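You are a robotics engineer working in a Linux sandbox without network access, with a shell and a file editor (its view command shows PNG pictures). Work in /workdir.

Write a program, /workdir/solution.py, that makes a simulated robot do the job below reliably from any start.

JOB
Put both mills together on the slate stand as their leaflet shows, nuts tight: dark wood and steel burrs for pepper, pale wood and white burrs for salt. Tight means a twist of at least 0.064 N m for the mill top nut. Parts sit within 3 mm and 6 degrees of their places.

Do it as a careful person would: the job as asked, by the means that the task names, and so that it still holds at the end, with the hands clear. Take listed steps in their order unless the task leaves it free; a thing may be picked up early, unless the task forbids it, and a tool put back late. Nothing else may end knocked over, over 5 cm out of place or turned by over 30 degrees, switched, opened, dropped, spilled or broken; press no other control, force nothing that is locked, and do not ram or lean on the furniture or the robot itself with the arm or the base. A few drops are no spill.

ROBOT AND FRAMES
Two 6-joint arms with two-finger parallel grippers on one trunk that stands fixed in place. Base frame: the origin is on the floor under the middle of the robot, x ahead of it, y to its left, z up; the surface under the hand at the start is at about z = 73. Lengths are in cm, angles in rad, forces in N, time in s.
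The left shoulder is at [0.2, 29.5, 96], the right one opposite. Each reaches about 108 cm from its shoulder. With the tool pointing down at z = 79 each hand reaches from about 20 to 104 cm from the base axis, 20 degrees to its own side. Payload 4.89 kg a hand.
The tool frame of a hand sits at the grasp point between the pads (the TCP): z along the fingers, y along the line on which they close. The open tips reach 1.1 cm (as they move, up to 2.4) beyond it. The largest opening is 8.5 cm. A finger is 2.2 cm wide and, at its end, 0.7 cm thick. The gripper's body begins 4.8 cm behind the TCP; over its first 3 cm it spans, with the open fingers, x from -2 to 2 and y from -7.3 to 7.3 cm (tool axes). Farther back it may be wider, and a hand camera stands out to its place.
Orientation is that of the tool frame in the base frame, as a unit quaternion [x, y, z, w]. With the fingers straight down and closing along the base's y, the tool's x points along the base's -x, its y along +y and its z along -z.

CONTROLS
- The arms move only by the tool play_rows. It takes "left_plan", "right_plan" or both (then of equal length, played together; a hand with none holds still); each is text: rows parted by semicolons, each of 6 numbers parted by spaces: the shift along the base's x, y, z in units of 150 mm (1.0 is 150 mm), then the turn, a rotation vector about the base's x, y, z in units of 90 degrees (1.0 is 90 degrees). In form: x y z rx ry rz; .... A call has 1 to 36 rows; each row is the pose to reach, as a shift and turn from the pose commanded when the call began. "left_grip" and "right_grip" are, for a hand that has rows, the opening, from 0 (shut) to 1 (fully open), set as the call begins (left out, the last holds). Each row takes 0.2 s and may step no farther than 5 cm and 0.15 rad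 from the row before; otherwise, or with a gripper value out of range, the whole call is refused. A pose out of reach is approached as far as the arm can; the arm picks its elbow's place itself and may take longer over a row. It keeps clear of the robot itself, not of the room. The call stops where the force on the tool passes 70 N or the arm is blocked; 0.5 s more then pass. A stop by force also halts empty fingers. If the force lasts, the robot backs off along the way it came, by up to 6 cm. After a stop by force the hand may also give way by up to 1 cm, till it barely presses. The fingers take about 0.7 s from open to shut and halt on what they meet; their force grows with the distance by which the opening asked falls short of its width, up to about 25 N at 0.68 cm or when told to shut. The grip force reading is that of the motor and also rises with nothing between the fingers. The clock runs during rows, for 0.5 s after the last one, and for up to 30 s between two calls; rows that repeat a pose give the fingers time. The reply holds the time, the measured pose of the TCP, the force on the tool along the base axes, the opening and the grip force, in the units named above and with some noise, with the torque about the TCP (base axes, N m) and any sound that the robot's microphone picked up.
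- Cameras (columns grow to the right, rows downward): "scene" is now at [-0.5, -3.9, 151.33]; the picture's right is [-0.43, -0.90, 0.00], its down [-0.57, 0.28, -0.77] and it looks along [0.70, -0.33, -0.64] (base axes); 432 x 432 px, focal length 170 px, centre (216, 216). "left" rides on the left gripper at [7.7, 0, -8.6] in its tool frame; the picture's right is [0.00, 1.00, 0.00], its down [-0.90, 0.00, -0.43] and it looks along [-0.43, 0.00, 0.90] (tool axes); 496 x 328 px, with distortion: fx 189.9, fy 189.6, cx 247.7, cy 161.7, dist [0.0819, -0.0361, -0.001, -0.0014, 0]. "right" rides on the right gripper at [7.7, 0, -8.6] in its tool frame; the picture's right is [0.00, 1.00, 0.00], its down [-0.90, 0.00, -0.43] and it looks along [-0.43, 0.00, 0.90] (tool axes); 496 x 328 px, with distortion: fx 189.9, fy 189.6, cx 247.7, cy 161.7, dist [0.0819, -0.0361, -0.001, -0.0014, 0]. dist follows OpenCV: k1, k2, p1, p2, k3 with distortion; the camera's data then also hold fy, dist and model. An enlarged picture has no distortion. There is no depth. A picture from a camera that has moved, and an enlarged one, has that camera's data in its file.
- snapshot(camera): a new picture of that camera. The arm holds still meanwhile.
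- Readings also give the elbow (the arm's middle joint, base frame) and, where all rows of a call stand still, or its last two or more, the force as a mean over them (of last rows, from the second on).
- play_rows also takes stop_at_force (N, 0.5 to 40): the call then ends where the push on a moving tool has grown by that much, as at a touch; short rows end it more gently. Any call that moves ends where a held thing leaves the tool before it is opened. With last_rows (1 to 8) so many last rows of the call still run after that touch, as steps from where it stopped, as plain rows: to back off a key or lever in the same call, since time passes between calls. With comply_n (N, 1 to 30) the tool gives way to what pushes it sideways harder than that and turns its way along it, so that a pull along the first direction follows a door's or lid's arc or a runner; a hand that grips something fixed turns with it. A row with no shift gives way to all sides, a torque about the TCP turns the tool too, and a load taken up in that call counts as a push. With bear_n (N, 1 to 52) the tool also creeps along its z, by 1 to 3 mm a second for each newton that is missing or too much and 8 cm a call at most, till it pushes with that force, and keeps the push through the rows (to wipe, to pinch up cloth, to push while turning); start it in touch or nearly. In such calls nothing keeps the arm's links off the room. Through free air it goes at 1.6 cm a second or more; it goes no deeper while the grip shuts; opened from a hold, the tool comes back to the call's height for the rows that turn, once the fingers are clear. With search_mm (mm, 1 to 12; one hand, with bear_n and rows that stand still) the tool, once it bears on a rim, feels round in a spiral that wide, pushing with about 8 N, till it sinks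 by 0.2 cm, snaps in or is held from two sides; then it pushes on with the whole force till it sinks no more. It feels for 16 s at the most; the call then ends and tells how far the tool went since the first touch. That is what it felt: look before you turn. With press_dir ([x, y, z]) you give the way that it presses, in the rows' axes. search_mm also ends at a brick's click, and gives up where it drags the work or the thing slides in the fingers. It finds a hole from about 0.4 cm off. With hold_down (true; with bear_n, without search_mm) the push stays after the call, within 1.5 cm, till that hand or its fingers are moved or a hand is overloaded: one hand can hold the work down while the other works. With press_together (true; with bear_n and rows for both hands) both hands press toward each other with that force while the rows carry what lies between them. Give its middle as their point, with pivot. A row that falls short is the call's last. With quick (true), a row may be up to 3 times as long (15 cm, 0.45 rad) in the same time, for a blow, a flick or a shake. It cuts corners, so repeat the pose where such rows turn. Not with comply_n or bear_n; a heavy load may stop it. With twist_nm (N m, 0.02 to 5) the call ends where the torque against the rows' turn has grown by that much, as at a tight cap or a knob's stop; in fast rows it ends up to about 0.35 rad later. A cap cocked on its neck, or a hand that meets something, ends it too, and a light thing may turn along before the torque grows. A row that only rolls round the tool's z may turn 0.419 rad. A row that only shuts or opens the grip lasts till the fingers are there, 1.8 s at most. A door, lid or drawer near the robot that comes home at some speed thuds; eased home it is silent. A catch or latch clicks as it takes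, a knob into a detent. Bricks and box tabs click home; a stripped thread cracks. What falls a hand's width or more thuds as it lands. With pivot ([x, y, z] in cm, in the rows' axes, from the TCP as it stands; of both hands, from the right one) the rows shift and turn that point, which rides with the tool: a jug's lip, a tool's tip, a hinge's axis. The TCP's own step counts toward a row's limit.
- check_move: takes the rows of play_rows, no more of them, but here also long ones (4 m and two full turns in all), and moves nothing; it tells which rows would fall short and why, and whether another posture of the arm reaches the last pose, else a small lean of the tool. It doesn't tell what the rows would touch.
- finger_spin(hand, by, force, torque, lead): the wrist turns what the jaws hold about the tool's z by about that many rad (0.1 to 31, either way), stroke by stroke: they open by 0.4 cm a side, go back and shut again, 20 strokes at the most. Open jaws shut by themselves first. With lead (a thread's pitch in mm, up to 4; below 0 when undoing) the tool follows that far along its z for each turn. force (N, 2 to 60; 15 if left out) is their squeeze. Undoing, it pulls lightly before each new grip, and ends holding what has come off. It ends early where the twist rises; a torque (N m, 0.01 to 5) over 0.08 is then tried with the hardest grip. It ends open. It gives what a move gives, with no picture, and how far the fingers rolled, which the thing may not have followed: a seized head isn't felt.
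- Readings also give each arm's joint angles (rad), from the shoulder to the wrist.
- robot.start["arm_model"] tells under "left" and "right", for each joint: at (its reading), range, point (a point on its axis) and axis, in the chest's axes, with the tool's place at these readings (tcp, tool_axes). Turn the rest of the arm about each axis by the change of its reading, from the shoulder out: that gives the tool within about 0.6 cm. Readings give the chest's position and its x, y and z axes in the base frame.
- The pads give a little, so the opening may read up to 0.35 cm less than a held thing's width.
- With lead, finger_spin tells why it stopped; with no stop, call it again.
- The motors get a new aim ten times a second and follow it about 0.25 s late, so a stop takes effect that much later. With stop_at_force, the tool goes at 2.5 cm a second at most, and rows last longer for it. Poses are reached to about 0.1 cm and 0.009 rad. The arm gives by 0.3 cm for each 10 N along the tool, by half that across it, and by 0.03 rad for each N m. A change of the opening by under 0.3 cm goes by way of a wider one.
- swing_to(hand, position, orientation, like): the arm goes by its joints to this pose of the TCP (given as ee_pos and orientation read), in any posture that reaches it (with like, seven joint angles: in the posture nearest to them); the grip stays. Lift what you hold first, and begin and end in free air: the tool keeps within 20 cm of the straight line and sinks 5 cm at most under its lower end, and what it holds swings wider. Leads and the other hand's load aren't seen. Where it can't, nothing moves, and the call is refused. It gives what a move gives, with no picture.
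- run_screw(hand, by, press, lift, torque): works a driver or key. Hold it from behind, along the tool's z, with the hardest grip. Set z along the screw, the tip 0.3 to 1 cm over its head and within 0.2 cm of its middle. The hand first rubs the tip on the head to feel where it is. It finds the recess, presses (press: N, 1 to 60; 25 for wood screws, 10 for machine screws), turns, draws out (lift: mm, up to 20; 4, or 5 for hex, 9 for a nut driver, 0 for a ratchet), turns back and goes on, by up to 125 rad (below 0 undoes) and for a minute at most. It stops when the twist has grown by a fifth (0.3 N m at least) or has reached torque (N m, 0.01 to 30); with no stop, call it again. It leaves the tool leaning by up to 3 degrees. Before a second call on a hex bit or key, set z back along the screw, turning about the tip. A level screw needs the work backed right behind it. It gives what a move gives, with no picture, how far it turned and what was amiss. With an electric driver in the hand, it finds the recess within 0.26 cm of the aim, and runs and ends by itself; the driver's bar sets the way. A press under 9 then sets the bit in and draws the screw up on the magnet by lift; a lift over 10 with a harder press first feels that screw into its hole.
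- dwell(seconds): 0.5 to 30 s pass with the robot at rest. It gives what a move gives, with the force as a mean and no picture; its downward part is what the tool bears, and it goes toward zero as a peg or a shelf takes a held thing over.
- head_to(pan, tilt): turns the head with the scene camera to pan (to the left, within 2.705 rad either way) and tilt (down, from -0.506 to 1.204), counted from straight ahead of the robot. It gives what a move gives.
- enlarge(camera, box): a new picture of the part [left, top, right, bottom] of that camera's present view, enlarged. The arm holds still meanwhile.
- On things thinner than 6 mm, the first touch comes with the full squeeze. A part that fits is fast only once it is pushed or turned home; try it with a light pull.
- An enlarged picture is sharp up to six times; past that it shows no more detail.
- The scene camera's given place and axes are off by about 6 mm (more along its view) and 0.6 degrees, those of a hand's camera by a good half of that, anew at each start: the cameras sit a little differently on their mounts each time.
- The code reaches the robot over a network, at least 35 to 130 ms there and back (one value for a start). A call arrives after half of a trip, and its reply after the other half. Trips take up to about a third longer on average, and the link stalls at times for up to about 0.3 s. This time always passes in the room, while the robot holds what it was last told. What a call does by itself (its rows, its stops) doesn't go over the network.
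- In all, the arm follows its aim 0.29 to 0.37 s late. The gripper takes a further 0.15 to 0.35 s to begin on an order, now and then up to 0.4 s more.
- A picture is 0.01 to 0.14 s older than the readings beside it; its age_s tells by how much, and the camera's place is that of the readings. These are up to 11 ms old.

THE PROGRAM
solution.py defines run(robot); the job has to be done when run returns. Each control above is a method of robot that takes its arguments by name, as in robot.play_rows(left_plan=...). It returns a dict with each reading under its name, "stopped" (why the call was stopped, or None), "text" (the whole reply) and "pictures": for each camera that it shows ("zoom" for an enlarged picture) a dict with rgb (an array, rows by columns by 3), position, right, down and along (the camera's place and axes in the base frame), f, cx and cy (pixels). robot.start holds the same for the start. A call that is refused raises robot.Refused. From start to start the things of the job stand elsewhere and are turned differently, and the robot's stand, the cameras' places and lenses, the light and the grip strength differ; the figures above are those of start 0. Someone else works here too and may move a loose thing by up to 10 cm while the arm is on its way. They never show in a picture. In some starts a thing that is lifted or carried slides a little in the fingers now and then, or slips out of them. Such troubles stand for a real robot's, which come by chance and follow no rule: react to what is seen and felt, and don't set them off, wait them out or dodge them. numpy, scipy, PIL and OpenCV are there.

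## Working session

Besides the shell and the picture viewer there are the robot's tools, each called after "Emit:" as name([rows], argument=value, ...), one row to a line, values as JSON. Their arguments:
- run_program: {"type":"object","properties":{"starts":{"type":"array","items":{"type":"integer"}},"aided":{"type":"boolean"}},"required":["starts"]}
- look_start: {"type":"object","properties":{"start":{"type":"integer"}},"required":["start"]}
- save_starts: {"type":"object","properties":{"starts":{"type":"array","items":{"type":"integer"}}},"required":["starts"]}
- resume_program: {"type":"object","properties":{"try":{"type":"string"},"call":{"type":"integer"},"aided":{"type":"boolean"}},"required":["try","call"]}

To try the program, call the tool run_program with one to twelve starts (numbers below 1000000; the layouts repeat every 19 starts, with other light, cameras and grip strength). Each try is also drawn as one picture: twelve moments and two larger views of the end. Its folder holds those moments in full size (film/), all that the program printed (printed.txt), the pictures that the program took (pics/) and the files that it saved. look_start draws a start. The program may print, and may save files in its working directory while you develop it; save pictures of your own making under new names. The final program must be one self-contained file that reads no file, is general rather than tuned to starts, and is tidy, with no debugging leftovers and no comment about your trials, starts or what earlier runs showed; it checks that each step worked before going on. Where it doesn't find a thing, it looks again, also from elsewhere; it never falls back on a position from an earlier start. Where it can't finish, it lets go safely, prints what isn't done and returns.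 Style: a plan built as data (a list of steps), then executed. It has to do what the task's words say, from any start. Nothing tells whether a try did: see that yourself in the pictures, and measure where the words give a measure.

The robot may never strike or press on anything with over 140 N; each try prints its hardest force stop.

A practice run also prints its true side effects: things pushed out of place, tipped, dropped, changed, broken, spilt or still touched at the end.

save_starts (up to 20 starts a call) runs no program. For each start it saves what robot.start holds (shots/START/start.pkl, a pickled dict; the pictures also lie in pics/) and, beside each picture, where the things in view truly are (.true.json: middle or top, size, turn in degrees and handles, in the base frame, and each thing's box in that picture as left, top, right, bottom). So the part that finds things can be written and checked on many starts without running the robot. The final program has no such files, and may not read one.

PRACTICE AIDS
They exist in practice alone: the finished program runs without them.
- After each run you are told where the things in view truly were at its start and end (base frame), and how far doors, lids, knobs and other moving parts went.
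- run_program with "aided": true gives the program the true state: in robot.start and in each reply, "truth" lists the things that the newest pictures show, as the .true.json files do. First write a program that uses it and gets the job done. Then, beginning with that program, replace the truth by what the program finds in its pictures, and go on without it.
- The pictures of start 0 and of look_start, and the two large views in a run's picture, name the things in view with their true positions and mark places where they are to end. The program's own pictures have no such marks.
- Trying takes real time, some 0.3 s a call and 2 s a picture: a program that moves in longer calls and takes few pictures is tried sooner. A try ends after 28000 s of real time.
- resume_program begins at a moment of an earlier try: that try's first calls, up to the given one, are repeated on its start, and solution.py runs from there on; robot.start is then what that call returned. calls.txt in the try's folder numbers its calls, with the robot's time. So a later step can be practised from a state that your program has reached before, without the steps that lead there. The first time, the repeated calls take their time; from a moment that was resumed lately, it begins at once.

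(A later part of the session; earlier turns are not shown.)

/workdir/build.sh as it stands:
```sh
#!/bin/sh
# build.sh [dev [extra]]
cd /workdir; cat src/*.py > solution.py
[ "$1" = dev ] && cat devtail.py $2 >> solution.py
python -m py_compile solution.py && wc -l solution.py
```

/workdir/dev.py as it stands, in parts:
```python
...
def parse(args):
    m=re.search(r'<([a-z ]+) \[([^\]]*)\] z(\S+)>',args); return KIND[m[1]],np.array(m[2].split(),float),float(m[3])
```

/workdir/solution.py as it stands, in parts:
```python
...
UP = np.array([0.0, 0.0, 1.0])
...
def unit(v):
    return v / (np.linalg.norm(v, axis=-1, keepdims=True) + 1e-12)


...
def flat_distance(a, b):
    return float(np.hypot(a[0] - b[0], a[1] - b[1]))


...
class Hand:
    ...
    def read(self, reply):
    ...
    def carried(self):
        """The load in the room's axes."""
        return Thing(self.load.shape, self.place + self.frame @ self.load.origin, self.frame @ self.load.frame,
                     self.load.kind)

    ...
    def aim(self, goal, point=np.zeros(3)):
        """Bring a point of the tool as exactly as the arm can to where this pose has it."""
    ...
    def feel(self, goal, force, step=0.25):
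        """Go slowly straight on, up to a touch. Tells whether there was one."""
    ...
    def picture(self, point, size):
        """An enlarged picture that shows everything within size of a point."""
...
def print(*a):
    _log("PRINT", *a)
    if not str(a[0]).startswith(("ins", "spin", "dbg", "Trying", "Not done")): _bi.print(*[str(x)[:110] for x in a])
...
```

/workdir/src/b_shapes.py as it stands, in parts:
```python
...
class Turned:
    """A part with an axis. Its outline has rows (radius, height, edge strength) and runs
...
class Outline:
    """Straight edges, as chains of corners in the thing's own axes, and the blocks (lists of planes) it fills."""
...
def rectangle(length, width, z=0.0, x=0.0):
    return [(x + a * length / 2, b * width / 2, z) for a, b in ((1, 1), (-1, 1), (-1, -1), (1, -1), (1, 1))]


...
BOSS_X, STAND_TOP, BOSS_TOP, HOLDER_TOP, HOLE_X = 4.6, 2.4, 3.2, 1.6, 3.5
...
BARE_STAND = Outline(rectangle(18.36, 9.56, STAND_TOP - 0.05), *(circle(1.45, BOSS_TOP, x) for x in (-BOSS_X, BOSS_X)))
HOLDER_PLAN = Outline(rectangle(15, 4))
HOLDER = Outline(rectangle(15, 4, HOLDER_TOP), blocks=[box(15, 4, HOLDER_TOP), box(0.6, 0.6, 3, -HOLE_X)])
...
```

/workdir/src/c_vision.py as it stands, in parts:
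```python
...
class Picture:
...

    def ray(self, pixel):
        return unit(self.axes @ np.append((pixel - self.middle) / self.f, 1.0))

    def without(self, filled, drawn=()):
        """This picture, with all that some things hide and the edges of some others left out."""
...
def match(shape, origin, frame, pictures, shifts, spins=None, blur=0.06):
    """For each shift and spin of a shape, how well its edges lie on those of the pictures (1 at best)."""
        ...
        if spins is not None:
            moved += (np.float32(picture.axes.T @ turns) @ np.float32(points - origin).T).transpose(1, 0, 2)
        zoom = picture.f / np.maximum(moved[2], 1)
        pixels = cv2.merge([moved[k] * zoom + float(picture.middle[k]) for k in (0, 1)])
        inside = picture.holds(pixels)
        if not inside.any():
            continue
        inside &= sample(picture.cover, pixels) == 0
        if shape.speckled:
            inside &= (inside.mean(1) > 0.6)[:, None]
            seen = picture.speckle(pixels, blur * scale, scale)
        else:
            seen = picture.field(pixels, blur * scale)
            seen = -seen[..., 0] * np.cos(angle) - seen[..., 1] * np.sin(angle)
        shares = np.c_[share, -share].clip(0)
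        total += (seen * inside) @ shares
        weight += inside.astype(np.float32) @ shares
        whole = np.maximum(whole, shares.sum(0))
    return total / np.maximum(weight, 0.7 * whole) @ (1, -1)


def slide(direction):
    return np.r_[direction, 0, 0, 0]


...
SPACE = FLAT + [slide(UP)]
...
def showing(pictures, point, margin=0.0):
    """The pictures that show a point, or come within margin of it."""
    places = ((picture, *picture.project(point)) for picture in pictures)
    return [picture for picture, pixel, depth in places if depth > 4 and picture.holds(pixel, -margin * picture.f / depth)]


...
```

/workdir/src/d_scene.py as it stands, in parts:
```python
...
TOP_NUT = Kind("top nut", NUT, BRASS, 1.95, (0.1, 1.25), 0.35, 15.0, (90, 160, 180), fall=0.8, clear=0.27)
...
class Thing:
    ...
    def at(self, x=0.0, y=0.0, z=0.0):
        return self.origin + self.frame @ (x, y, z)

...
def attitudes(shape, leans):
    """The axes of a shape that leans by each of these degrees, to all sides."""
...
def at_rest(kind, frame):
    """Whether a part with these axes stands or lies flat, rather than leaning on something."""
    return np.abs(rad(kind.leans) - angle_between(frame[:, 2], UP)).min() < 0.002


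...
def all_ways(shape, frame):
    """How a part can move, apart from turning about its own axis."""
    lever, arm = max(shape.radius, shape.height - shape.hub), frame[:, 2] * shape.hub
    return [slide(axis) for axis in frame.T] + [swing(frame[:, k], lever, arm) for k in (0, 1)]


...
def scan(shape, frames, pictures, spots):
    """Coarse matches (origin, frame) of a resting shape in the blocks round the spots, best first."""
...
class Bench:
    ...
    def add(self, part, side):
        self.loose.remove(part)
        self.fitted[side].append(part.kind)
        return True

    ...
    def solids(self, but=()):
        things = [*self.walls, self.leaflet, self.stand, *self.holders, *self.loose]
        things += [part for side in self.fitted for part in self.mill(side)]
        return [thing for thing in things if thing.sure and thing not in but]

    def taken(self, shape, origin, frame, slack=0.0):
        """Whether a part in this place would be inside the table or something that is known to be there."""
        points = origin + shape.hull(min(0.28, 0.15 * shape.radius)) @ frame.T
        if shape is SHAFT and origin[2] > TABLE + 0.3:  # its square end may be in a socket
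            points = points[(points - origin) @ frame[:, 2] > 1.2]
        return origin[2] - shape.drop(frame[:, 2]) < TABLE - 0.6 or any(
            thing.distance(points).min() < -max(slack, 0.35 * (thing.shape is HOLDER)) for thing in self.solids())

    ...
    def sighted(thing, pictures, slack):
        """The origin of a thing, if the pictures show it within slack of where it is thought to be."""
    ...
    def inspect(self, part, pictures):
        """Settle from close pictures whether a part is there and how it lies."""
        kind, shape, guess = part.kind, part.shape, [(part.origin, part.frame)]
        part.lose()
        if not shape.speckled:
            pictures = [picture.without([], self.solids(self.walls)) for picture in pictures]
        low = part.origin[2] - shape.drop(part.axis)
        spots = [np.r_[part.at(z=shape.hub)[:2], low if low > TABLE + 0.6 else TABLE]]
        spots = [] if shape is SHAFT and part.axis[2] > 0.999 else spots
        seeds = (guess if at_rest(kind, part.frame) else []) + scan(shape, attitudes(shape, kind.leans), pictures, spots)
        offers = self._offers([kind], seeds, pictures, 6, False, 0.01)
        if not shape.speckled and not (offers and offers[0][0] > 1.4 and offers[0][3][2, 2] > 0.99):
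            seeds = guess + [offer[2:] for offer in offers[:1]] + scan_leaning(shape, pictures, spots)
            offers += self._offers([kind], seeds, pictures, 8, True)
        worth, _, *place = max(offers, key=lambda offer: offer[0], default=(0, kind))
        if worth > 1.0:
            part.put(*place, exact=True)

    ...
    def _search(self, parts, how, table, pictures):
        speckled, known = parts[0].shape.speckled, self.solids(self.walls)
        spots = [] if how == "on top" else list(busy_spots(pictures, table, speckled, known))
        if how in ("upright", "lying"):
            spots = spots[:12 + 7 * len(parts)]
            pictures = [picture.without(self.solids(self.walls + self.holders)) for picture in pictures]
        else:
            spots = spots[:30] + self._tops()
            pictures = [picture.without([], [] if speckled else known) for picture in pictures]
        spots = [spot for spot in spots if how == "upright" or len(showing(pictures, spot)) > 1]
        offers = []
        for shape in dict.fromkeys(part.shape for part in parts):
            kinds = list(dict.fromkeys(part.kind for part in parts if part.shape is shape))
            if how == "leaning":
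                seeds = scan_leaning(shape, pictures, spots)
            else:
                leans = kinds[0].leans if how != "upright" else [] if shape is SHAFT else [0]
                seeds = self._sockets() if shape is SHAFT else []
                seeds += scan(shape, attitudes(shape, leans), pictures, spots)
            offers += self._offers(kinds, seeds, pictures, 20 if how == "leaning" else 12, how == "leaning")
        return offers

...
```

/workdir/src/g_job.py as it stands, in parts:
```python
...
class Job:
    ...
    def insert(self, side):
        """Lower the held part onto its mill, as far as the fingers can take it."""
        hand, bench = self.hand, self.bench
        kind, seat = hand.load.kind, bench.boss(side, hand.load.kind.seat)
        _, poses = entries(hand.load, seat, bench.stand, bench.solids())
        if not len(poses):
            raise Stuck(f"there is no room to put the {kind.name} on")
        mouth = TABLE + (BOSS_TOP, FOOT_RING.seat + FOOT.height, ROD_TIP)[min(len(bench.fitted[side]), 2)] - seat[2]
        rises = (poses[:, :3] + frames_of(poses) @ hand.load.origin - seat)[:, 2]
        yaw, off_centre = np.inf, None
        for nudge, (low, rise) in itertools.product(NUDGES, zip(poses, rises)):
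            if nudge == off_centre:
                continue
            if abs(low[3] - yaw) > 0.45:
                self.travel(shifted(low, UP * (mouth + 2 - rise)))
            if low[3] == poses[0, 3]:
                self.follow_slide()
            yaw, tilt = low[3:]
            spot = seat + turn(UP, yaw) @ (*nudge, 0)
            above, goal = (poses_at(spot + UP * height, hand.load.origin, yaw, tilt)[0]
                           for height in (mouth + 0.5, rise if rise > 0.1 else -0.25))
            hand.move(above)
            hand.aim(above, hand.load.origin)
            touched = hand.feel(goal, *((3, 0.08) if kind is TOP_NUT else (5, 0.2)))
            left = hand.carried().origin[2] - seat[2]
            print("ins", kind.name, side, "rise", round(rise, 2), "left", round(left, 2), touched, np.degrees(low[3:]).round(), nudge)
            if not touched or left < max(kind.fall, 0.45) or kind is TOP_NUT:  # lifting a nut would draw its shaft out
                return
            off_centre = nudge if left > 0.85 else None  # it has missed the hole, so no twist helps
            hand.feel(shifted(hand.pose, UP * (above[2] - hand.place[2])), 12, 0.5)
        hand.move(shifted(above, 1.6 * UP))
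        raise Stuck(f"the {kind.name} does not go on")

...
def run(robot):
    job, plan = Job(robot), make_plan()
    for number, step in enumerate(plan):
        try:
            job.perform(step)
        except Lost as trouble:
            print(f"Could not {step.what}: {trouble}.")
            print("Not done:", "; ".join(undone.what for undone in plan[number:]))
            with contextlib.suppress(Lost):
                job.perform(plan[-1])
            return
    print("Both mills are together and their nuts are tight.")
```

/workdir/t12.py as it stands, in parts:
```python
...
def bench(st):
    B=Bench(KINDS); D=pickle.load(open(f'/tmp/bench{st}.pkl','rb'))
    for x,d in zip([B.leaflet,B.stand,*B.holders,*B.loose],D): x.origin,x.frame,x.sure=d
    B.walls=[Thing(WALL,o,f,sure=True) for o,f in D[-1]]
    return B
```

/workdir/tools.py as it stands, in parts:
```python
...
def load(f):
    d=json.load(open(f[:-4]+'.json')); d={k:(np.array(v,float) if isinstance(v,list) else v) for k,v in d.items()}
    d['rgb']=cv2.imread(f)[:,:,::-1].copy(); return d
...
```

```bash
cd /workdir; grep -l Traceback runs/01[4-8]*/log.txt; rm -rf src_018; cp -r src src_018
python - <<'E'
import re
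def sub(f, old, new, n=1):
    s=open(f).read(); assert s.count(old)==n,(f,old,s.count(old)); open(f,'w').write(s.replace(old,new))
g='src/g_job.py'; d='src/d_scene.py'; c='src/c_vision.py'; b='src/b_shapes.py'; e='src/e_reach.py'
s=open(g).read()
s2=''.join(l for l in s.splitlines(True) if not re.match(r'\s*print\("(ins|dbg)',l))
print(len(s.splitlines())-len(s2.splitlines()),'debug lines removed'); open(g,'w').write(s2)
sub(c,'''    def ray(self, pixel):
        return unit(self.axes @ np.append((pixel - self.middle) / self.f, 1.0))

''','')
# lettering
sub(b,'''HOLDER_PLAN = ''','''LETTERING = Outline(np.add(rectangle(15.6, 1.8), (0, -3.65, 0)))
HOLDER_PLAN = ''')
sub(d,'''    def taken(self, shape''','''    def unlettered(self, pictures):
        """The pictures without the words on the stand, which are as speckled as a spring."""
        words = Thing(LETTERING, self.stand.at(z=STAND_TOP), self.stand.frame)
        return [picture.without([words]) for picture in pictures]

    def taken(self, shape''')
sub(d,'''        if not shape.speckled:
            pictures = [picture.without([], self.solids(self.walls)) for picture in pictures]
''','''        if shape.speckled:
            pictures = self.unlettered(pictures)
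        else:
            pictures = [picture.without([], self.solids(self.walls)) for picture in pictures]
''')
sub(d,'''            pictures = [picture.without([], [] if speckled else known) for picture in pictures]
''','''            pictures = self.unlettered(pictures) if speckled else [picture.without([], known) for picture in pictures]
''')
# nut on the rod's tip
sub(g,'''        yaw, off_centre = np.inf, None
''','''        yaw, off_centre, gently = np.inf, None, (3, 0.08) if kind is TOP_NUT else (5, 0.2)
''')
sub(g,'''            touched = hand.feel(goal, *((3, 0.08) if kind is TOP_NUT else (5, 0.2)))
            left = hand.carried().origin[2] - seat[2]
''','''            touched = hand.feel(goal, *gently)
            left = hand.carried().origin[2] - seat[2]
            if kind is TOP_NUT and left > mouth - 0.05:  # it rests on the tip of the rod
                hand.aim(np.r_[goal[:2], hand.place[2] + 0.1, goal[3:]], hand.load.origin)
                hand.feel(goal, *gently)
''')
E
./build.sh; awk 'length>120 {print FILENAME": "FNR": "length": "$0}' src/*.py; python -m pyflakes solution.py 2>&1 | head; python - <<'E'
import re,ast
s=open('/workdir/solution.py').read(); t=ast.parse(s)
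names=set()
for n in ast.walk(t):
    if isinstance(n,(ast.FunctionDef,ast.ClassDef)): names.add(n.name)
    elif isinstance(n,ast.Name) and isinstance(n.ctx,ast.Store): names.add(n.id)
    elif isinstance(n,ast.Attribute) and isinstance(n.ctx,ast.Store): names.add(n.attr)
print([n for n in names if len(re.findall(r'\b'+n+r'\b',s))<2])
E
```

```text
4 debug lines removed
1769 solution.py
src/b_shapes.py: 187: 121: CONE = Turned((0, 0, 0), (0.45, 0, 0), (0.45, 1.0, 0), (1.0, 1.0, 0.3), (0.63, 2.1, 0.6), (0, 2.1, 0))  # the shaft's end
src/c_vision.py: 176: 123:     return [picture for picture, pixel, depth in places if depth > 4 and picture.holds(pixel, -margin * picture.f / depth)]
src/d_scene.py: 155: 121:             origin, frame, score = refine(shape, origin, frame, near, all_ways(shape, frame), 2 * step, step, 0.4 * step)
src/d_scene.py: 166: 121: PASSES = [("upright", False), ("lying", False), ("lying", True), ("on top", False), ("on top", True), ("leaning", False)]
src/d_scene.py: 216: 122:         if all(np.linalg.norm(origin - o) > 0.7 or angle_between(frame[:, 2], f[:, 2]) * shape.size > 1 for o, f in kept):
src/d_scene.py: 259: 124:                 and other.middle[2] > part.middle[2] + 0.6 and flat_distance(other.middle, part.middle) < part.shape.radius]
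src/d_scene.py: 384: 121:         return thing.sure and len(showing(pictures, thing.middle, -2)) > 1 and self.sighted(thing, pictures, 0.6) is None
src/d_scene.py: 397: 121:         seeds = (guess if at_rest(kind, part.frame) else []) + scan(shape, attitudes(shape, kind.leans), pictures, spots)
src/d_scene.py: 468: 121:             tops += [self.stand.at(x * BLOCK, y * BLOCK, STAND_TOP) for x in (-1.5, -0.5, 0.5, 1.5) for y in (-0.5, 0.5)]
src/e_reach.py: 72: 121:     allowed = (np.linalg.norm(link, axis=1) > 0.35) & (span > 24) & (span < 79.5) & (forward > 12) & (np.abs(roll) < 2.9)
src/e_reach.py: 128: 126:     """Clear poses from which the camera sees a point, near to the wished (yaw, elevation, distance) and unlike each other."""
src/e_reach.py: 138: 123:         cost = np.abs(poses[:, 3] - yaw) + 2 * (poses[:, 4] - tilt) + np.linalg.norm(sight, axis=1) / distance + 2 * hidden
src/e_reach.py: 204: 126:     sides = [YAWS] if level else [np.arctan2(part.axis[1], part.axis[0]) + np.pi * np.array(k) for k in ((0, -2, 2), (-1, 1))]
src/g_job.py: 91: 125:             hand.mount = bench.calibrate([(hand.picture(bench.boss(side), 3), side) for _ in views for side in bench.fitted])
src/g_job.py: 138: 121:         origin, frame, _ = refine(shape, seat.origin + 0.3 * UP, seat.frame, pictures, SPACE, (0.4, 0.4, 0.8), 0.2, 0.03)
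src/g_job.py: 206: 123:         hand.load = Thing(part.shape, (part.origin - hand.place) @ hand.frame * (1, 0, 1), hand.frame.T @ part.frame, kind)
src/g_job.py: 218: 125:             origin, _, score = refine(held.shape, held.origin - 0.3 * UP, held.frame, [picture], [slide(UP)], 0.7, 0.1, 0.02)
python3.13: No module named pyflakes
['run']
```

```bash
cd /workdir; cp solution.py /tmp/before.py; python - <<'E'
def sub(f, old, new, n=1):
    s=open(f).read(); assert s.count(old)==n,(f,old,s.count(old)); open(f,'w').write(s.replace(old,new))
g='src/g_job.py'; d='src/d_scene.py'; c='src/c_vision.py'; b='src/b_shapes.py'; e='src/e_reach.py'
sub(b,'''CONE = Turned((0, 0, 0), (0.45, 0, 0), (0.45, 1.0, 0), (1.0, 1.0, 0.3), (0.63, 2.1, 0.6), (0, 2.1, 0))  # the shaft's end
''','''# The shaft's lower end, with its burr.
CONE = Turned((0, 0, 0), (0.45, 0, 0), (0.45, 1.0, 0), (1.0, 1.0, 0.3), (0.63, 2.1, 0.6), (0, 2.1, 0))
''')
sub(c,'''    return [picture for picture, pixel, depth in places if depth > 4 and''','''    return [picture for picture, pixel, depth in places
            if depth > 4 and''')
sub(d,'''near, all_ways(shape, frame), 2 * step, step, 0.4 * step)''','''near, all_ways(shape, frame),
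                                          2 * step, step, 0.4 * step)''')
sub(d,'''("on top", True), ("leaning", False)]''','''("on top", True),
          ("leaning", False)]''')
sub(d,''' * shape.size > 1 for o, f in kept):''',''' * shape.size > 1
               for o, f in kept):''')
sub(d,''' + 0.6 and flat_distance(other.middle''',''' + 0.6
                and flat_distance(other.middle''')
sub(d,'''        return thing.sure and len(showing(pictures, thing.middle, -2)) > 1 and self.sighted(thing, pictures, 0.6) is None
''','''        return (thing.sure and len(showing(pictures, thing.middle, -2)) > 1
                and self.sighted(thing, pictures, 0.6) is None)
''')
sub(d,'''        seeds = (guess if at_rest(kind, part.frame) else []) + scan(shape, attitudes(shape, kind.leans), pictures, spots)
''','''        seeds = ((guess if at_rest(kind, part.frame) else [])
                 + scan(shape, attitudes(shape, kind.leans), pictures, spots))
''')
sub(d,'''STAND_TOP) for x in (-1.5, -0.5, 0.5, 1.5) for y''','''STAND_TOP)
                     for x in (-1.5, -0.5, 0.5, 1.5) for y''')
sub(e,'''    allowed = (np.linalg.norm(link, axis=1) > 0.35) & (span > 24) & (span < 79.5) & (forward > 12) & (np.abs(roll) < 2.9)
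''','''    allowed = ((np.linalg.norm(link, axis=1) > 0.35) & (span > 24) & (span < 79.5) & (forward > 12)
               & (np.abs(roll) < 2.9))
''')
sub(e,'''"""Clear poses from which the camera sees a point, near to the wished (yaw, elevation, distance) and unlike each other."""''',
 '''"""Clear poses that show a point, near to the wished (yaw, elevation, distance) and unlike each other."""''')
sub(e,'''        cost = np.abs(poses[:, 3] - yaw) + 2 * (poses[:, 4] - tilt) + np.linalg.norm(sight, axis=1) / distance + 2 * hidden
''','''        cost = (np.abs(poses[:, 3] - yaw) + 2 * (poses[:, 4] - tilt) + np.linalg.norm(sight, axis=1) / distance
                + 2 * hidden)
''')
sub(e,''' + np.pi * np.array(k) for k in ((0, -2, 2), (-1, 1))]''',''' + np.pi * np.array(k)
                                  for k in ((0, -2, 2), (-1, 1))]''')
sub(g,''', 3), side) for _ in views for side in bench.fitted])''',''', 3), side)
                                          for _ in views for side in bench.fitted])''')
sub(g,'''pictures, SPACE, (0.4, 0.4, 0.8), 0.2, 0.03)''','''pictures, SPACE,
                                  (0.4, 0.4, 0.8), 0.2, 0.03)''')
sub(g,'''* (1, 0, 1), hand.frame.T @ part.frame, kind)''','''* (1, 0, 1),
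                          hand.frame.T @ part.frame, kind)''')
sub(g,'''[picture], [slide(UP)], 0.7, 0.1, 0.02)''','''[picture], [slide(UP)],
                                      0.7, 0.1, 0.02)''')
E
./build.sh; awk 'length>120' solution.py; python - <<'E'
import ast
def norm(f):
    t=ast.parse(open(f).read())
    for n in ast.walk(t):
        if isinstance(n,(ast.FunctionDef,ast.ClassDef,ast.Module)) and ast.get_docstring(n): n.body=n.body[1:]
    return ast.dump(t)
print('same code:',norm('/tmp/before.py')==norm('/workdir/solution.py'))
E
grep -n "print(" solution.py; grep -nE "open\(|pickle|truth|imwrite" solution.py; OMP_NUM_THREADS=1 timeout 500 python t19.py 15 2>&1 | tail -5
```

```text
1785 solution.py
same code: True
1752:                print(f"Trying again: {trouble}.")
1780:            print(f"Could not {step.what}: {trouble}.")
1781:            print("Not done:", "; ".join(undone.what for undone in plan[number:]))
1785:    print("Both mills are together and their nuts are tight.")
15 58 simt 633 252 EXAMINE; white burr r c2.5 y20 t30; EXAMINE; spring c2.8 y-88 t-15; EXAMINE; spring c2.9 y-85 t-30; dark body c2.0 y-10 t-25; pale body c2.0 y0 t25
```

```bash
cd /workdir; python - <<'E'
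f='src/g_job.py'; s=open(f).read()
old='''        except Lost as trouble:
            print(f"Could not'''
assert s.count(old)==1
open(f,'w').write(s.replace(old,'''        except Exception as trouble:  # whatever went wrong, the hand still lets go safely
            print(f"Could not'''))
E
./build.sh; tail -32 solution.py; cp solution.py sol_020.py; rm -rf src_020; cp -r src src_020; df -h /workdir | tail -1; free -m
```

```text
1785 solution.py
            if self.hand.time > PATIENCE:
                break
        raise Lost("it did not work after many tries")


@dataclass
class Step:
    what: str
    action: object
    arguments: tuple = ()


def make_plan():
    plan = [Step("move the left hand aside", Job.park_left_hand), Step("find the stand and the parts", Job.survey)]
    for layer in range(8):
        plan += [Step(f"fit the {kinds[layer].name} of the {mill} mill", Job.fit, (side, kinds[layer]))
                 for mill, (side, kinds) in MILLS.items()]
    return plan + [Step("take the hand away", Job.clear_hands)]


def run(robot):
    job, plan = Job(robot), make_plan()
    for number, step in enumerate(plan):
        try:
            job.perform(step)
        except Exception as trouble:  # whatever went wrong, the hand still lets go safely
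            print(f"Could not {step.what}: {trouble}.")
            print("Not done:", "; ".join(undone.what for undone in plan[number:]))
            with contextlib.suppress(Lost):
                job.perform(plan[-1])
            return
    print("Both mills are together and their nuts are tight.")
/dev/vda        252G  1.6G   80G   2% /
               total        used        free      shared  buff/cache   available
Mem:            3984         274        3721          13         206        3710
Swap:              0           0           0
```

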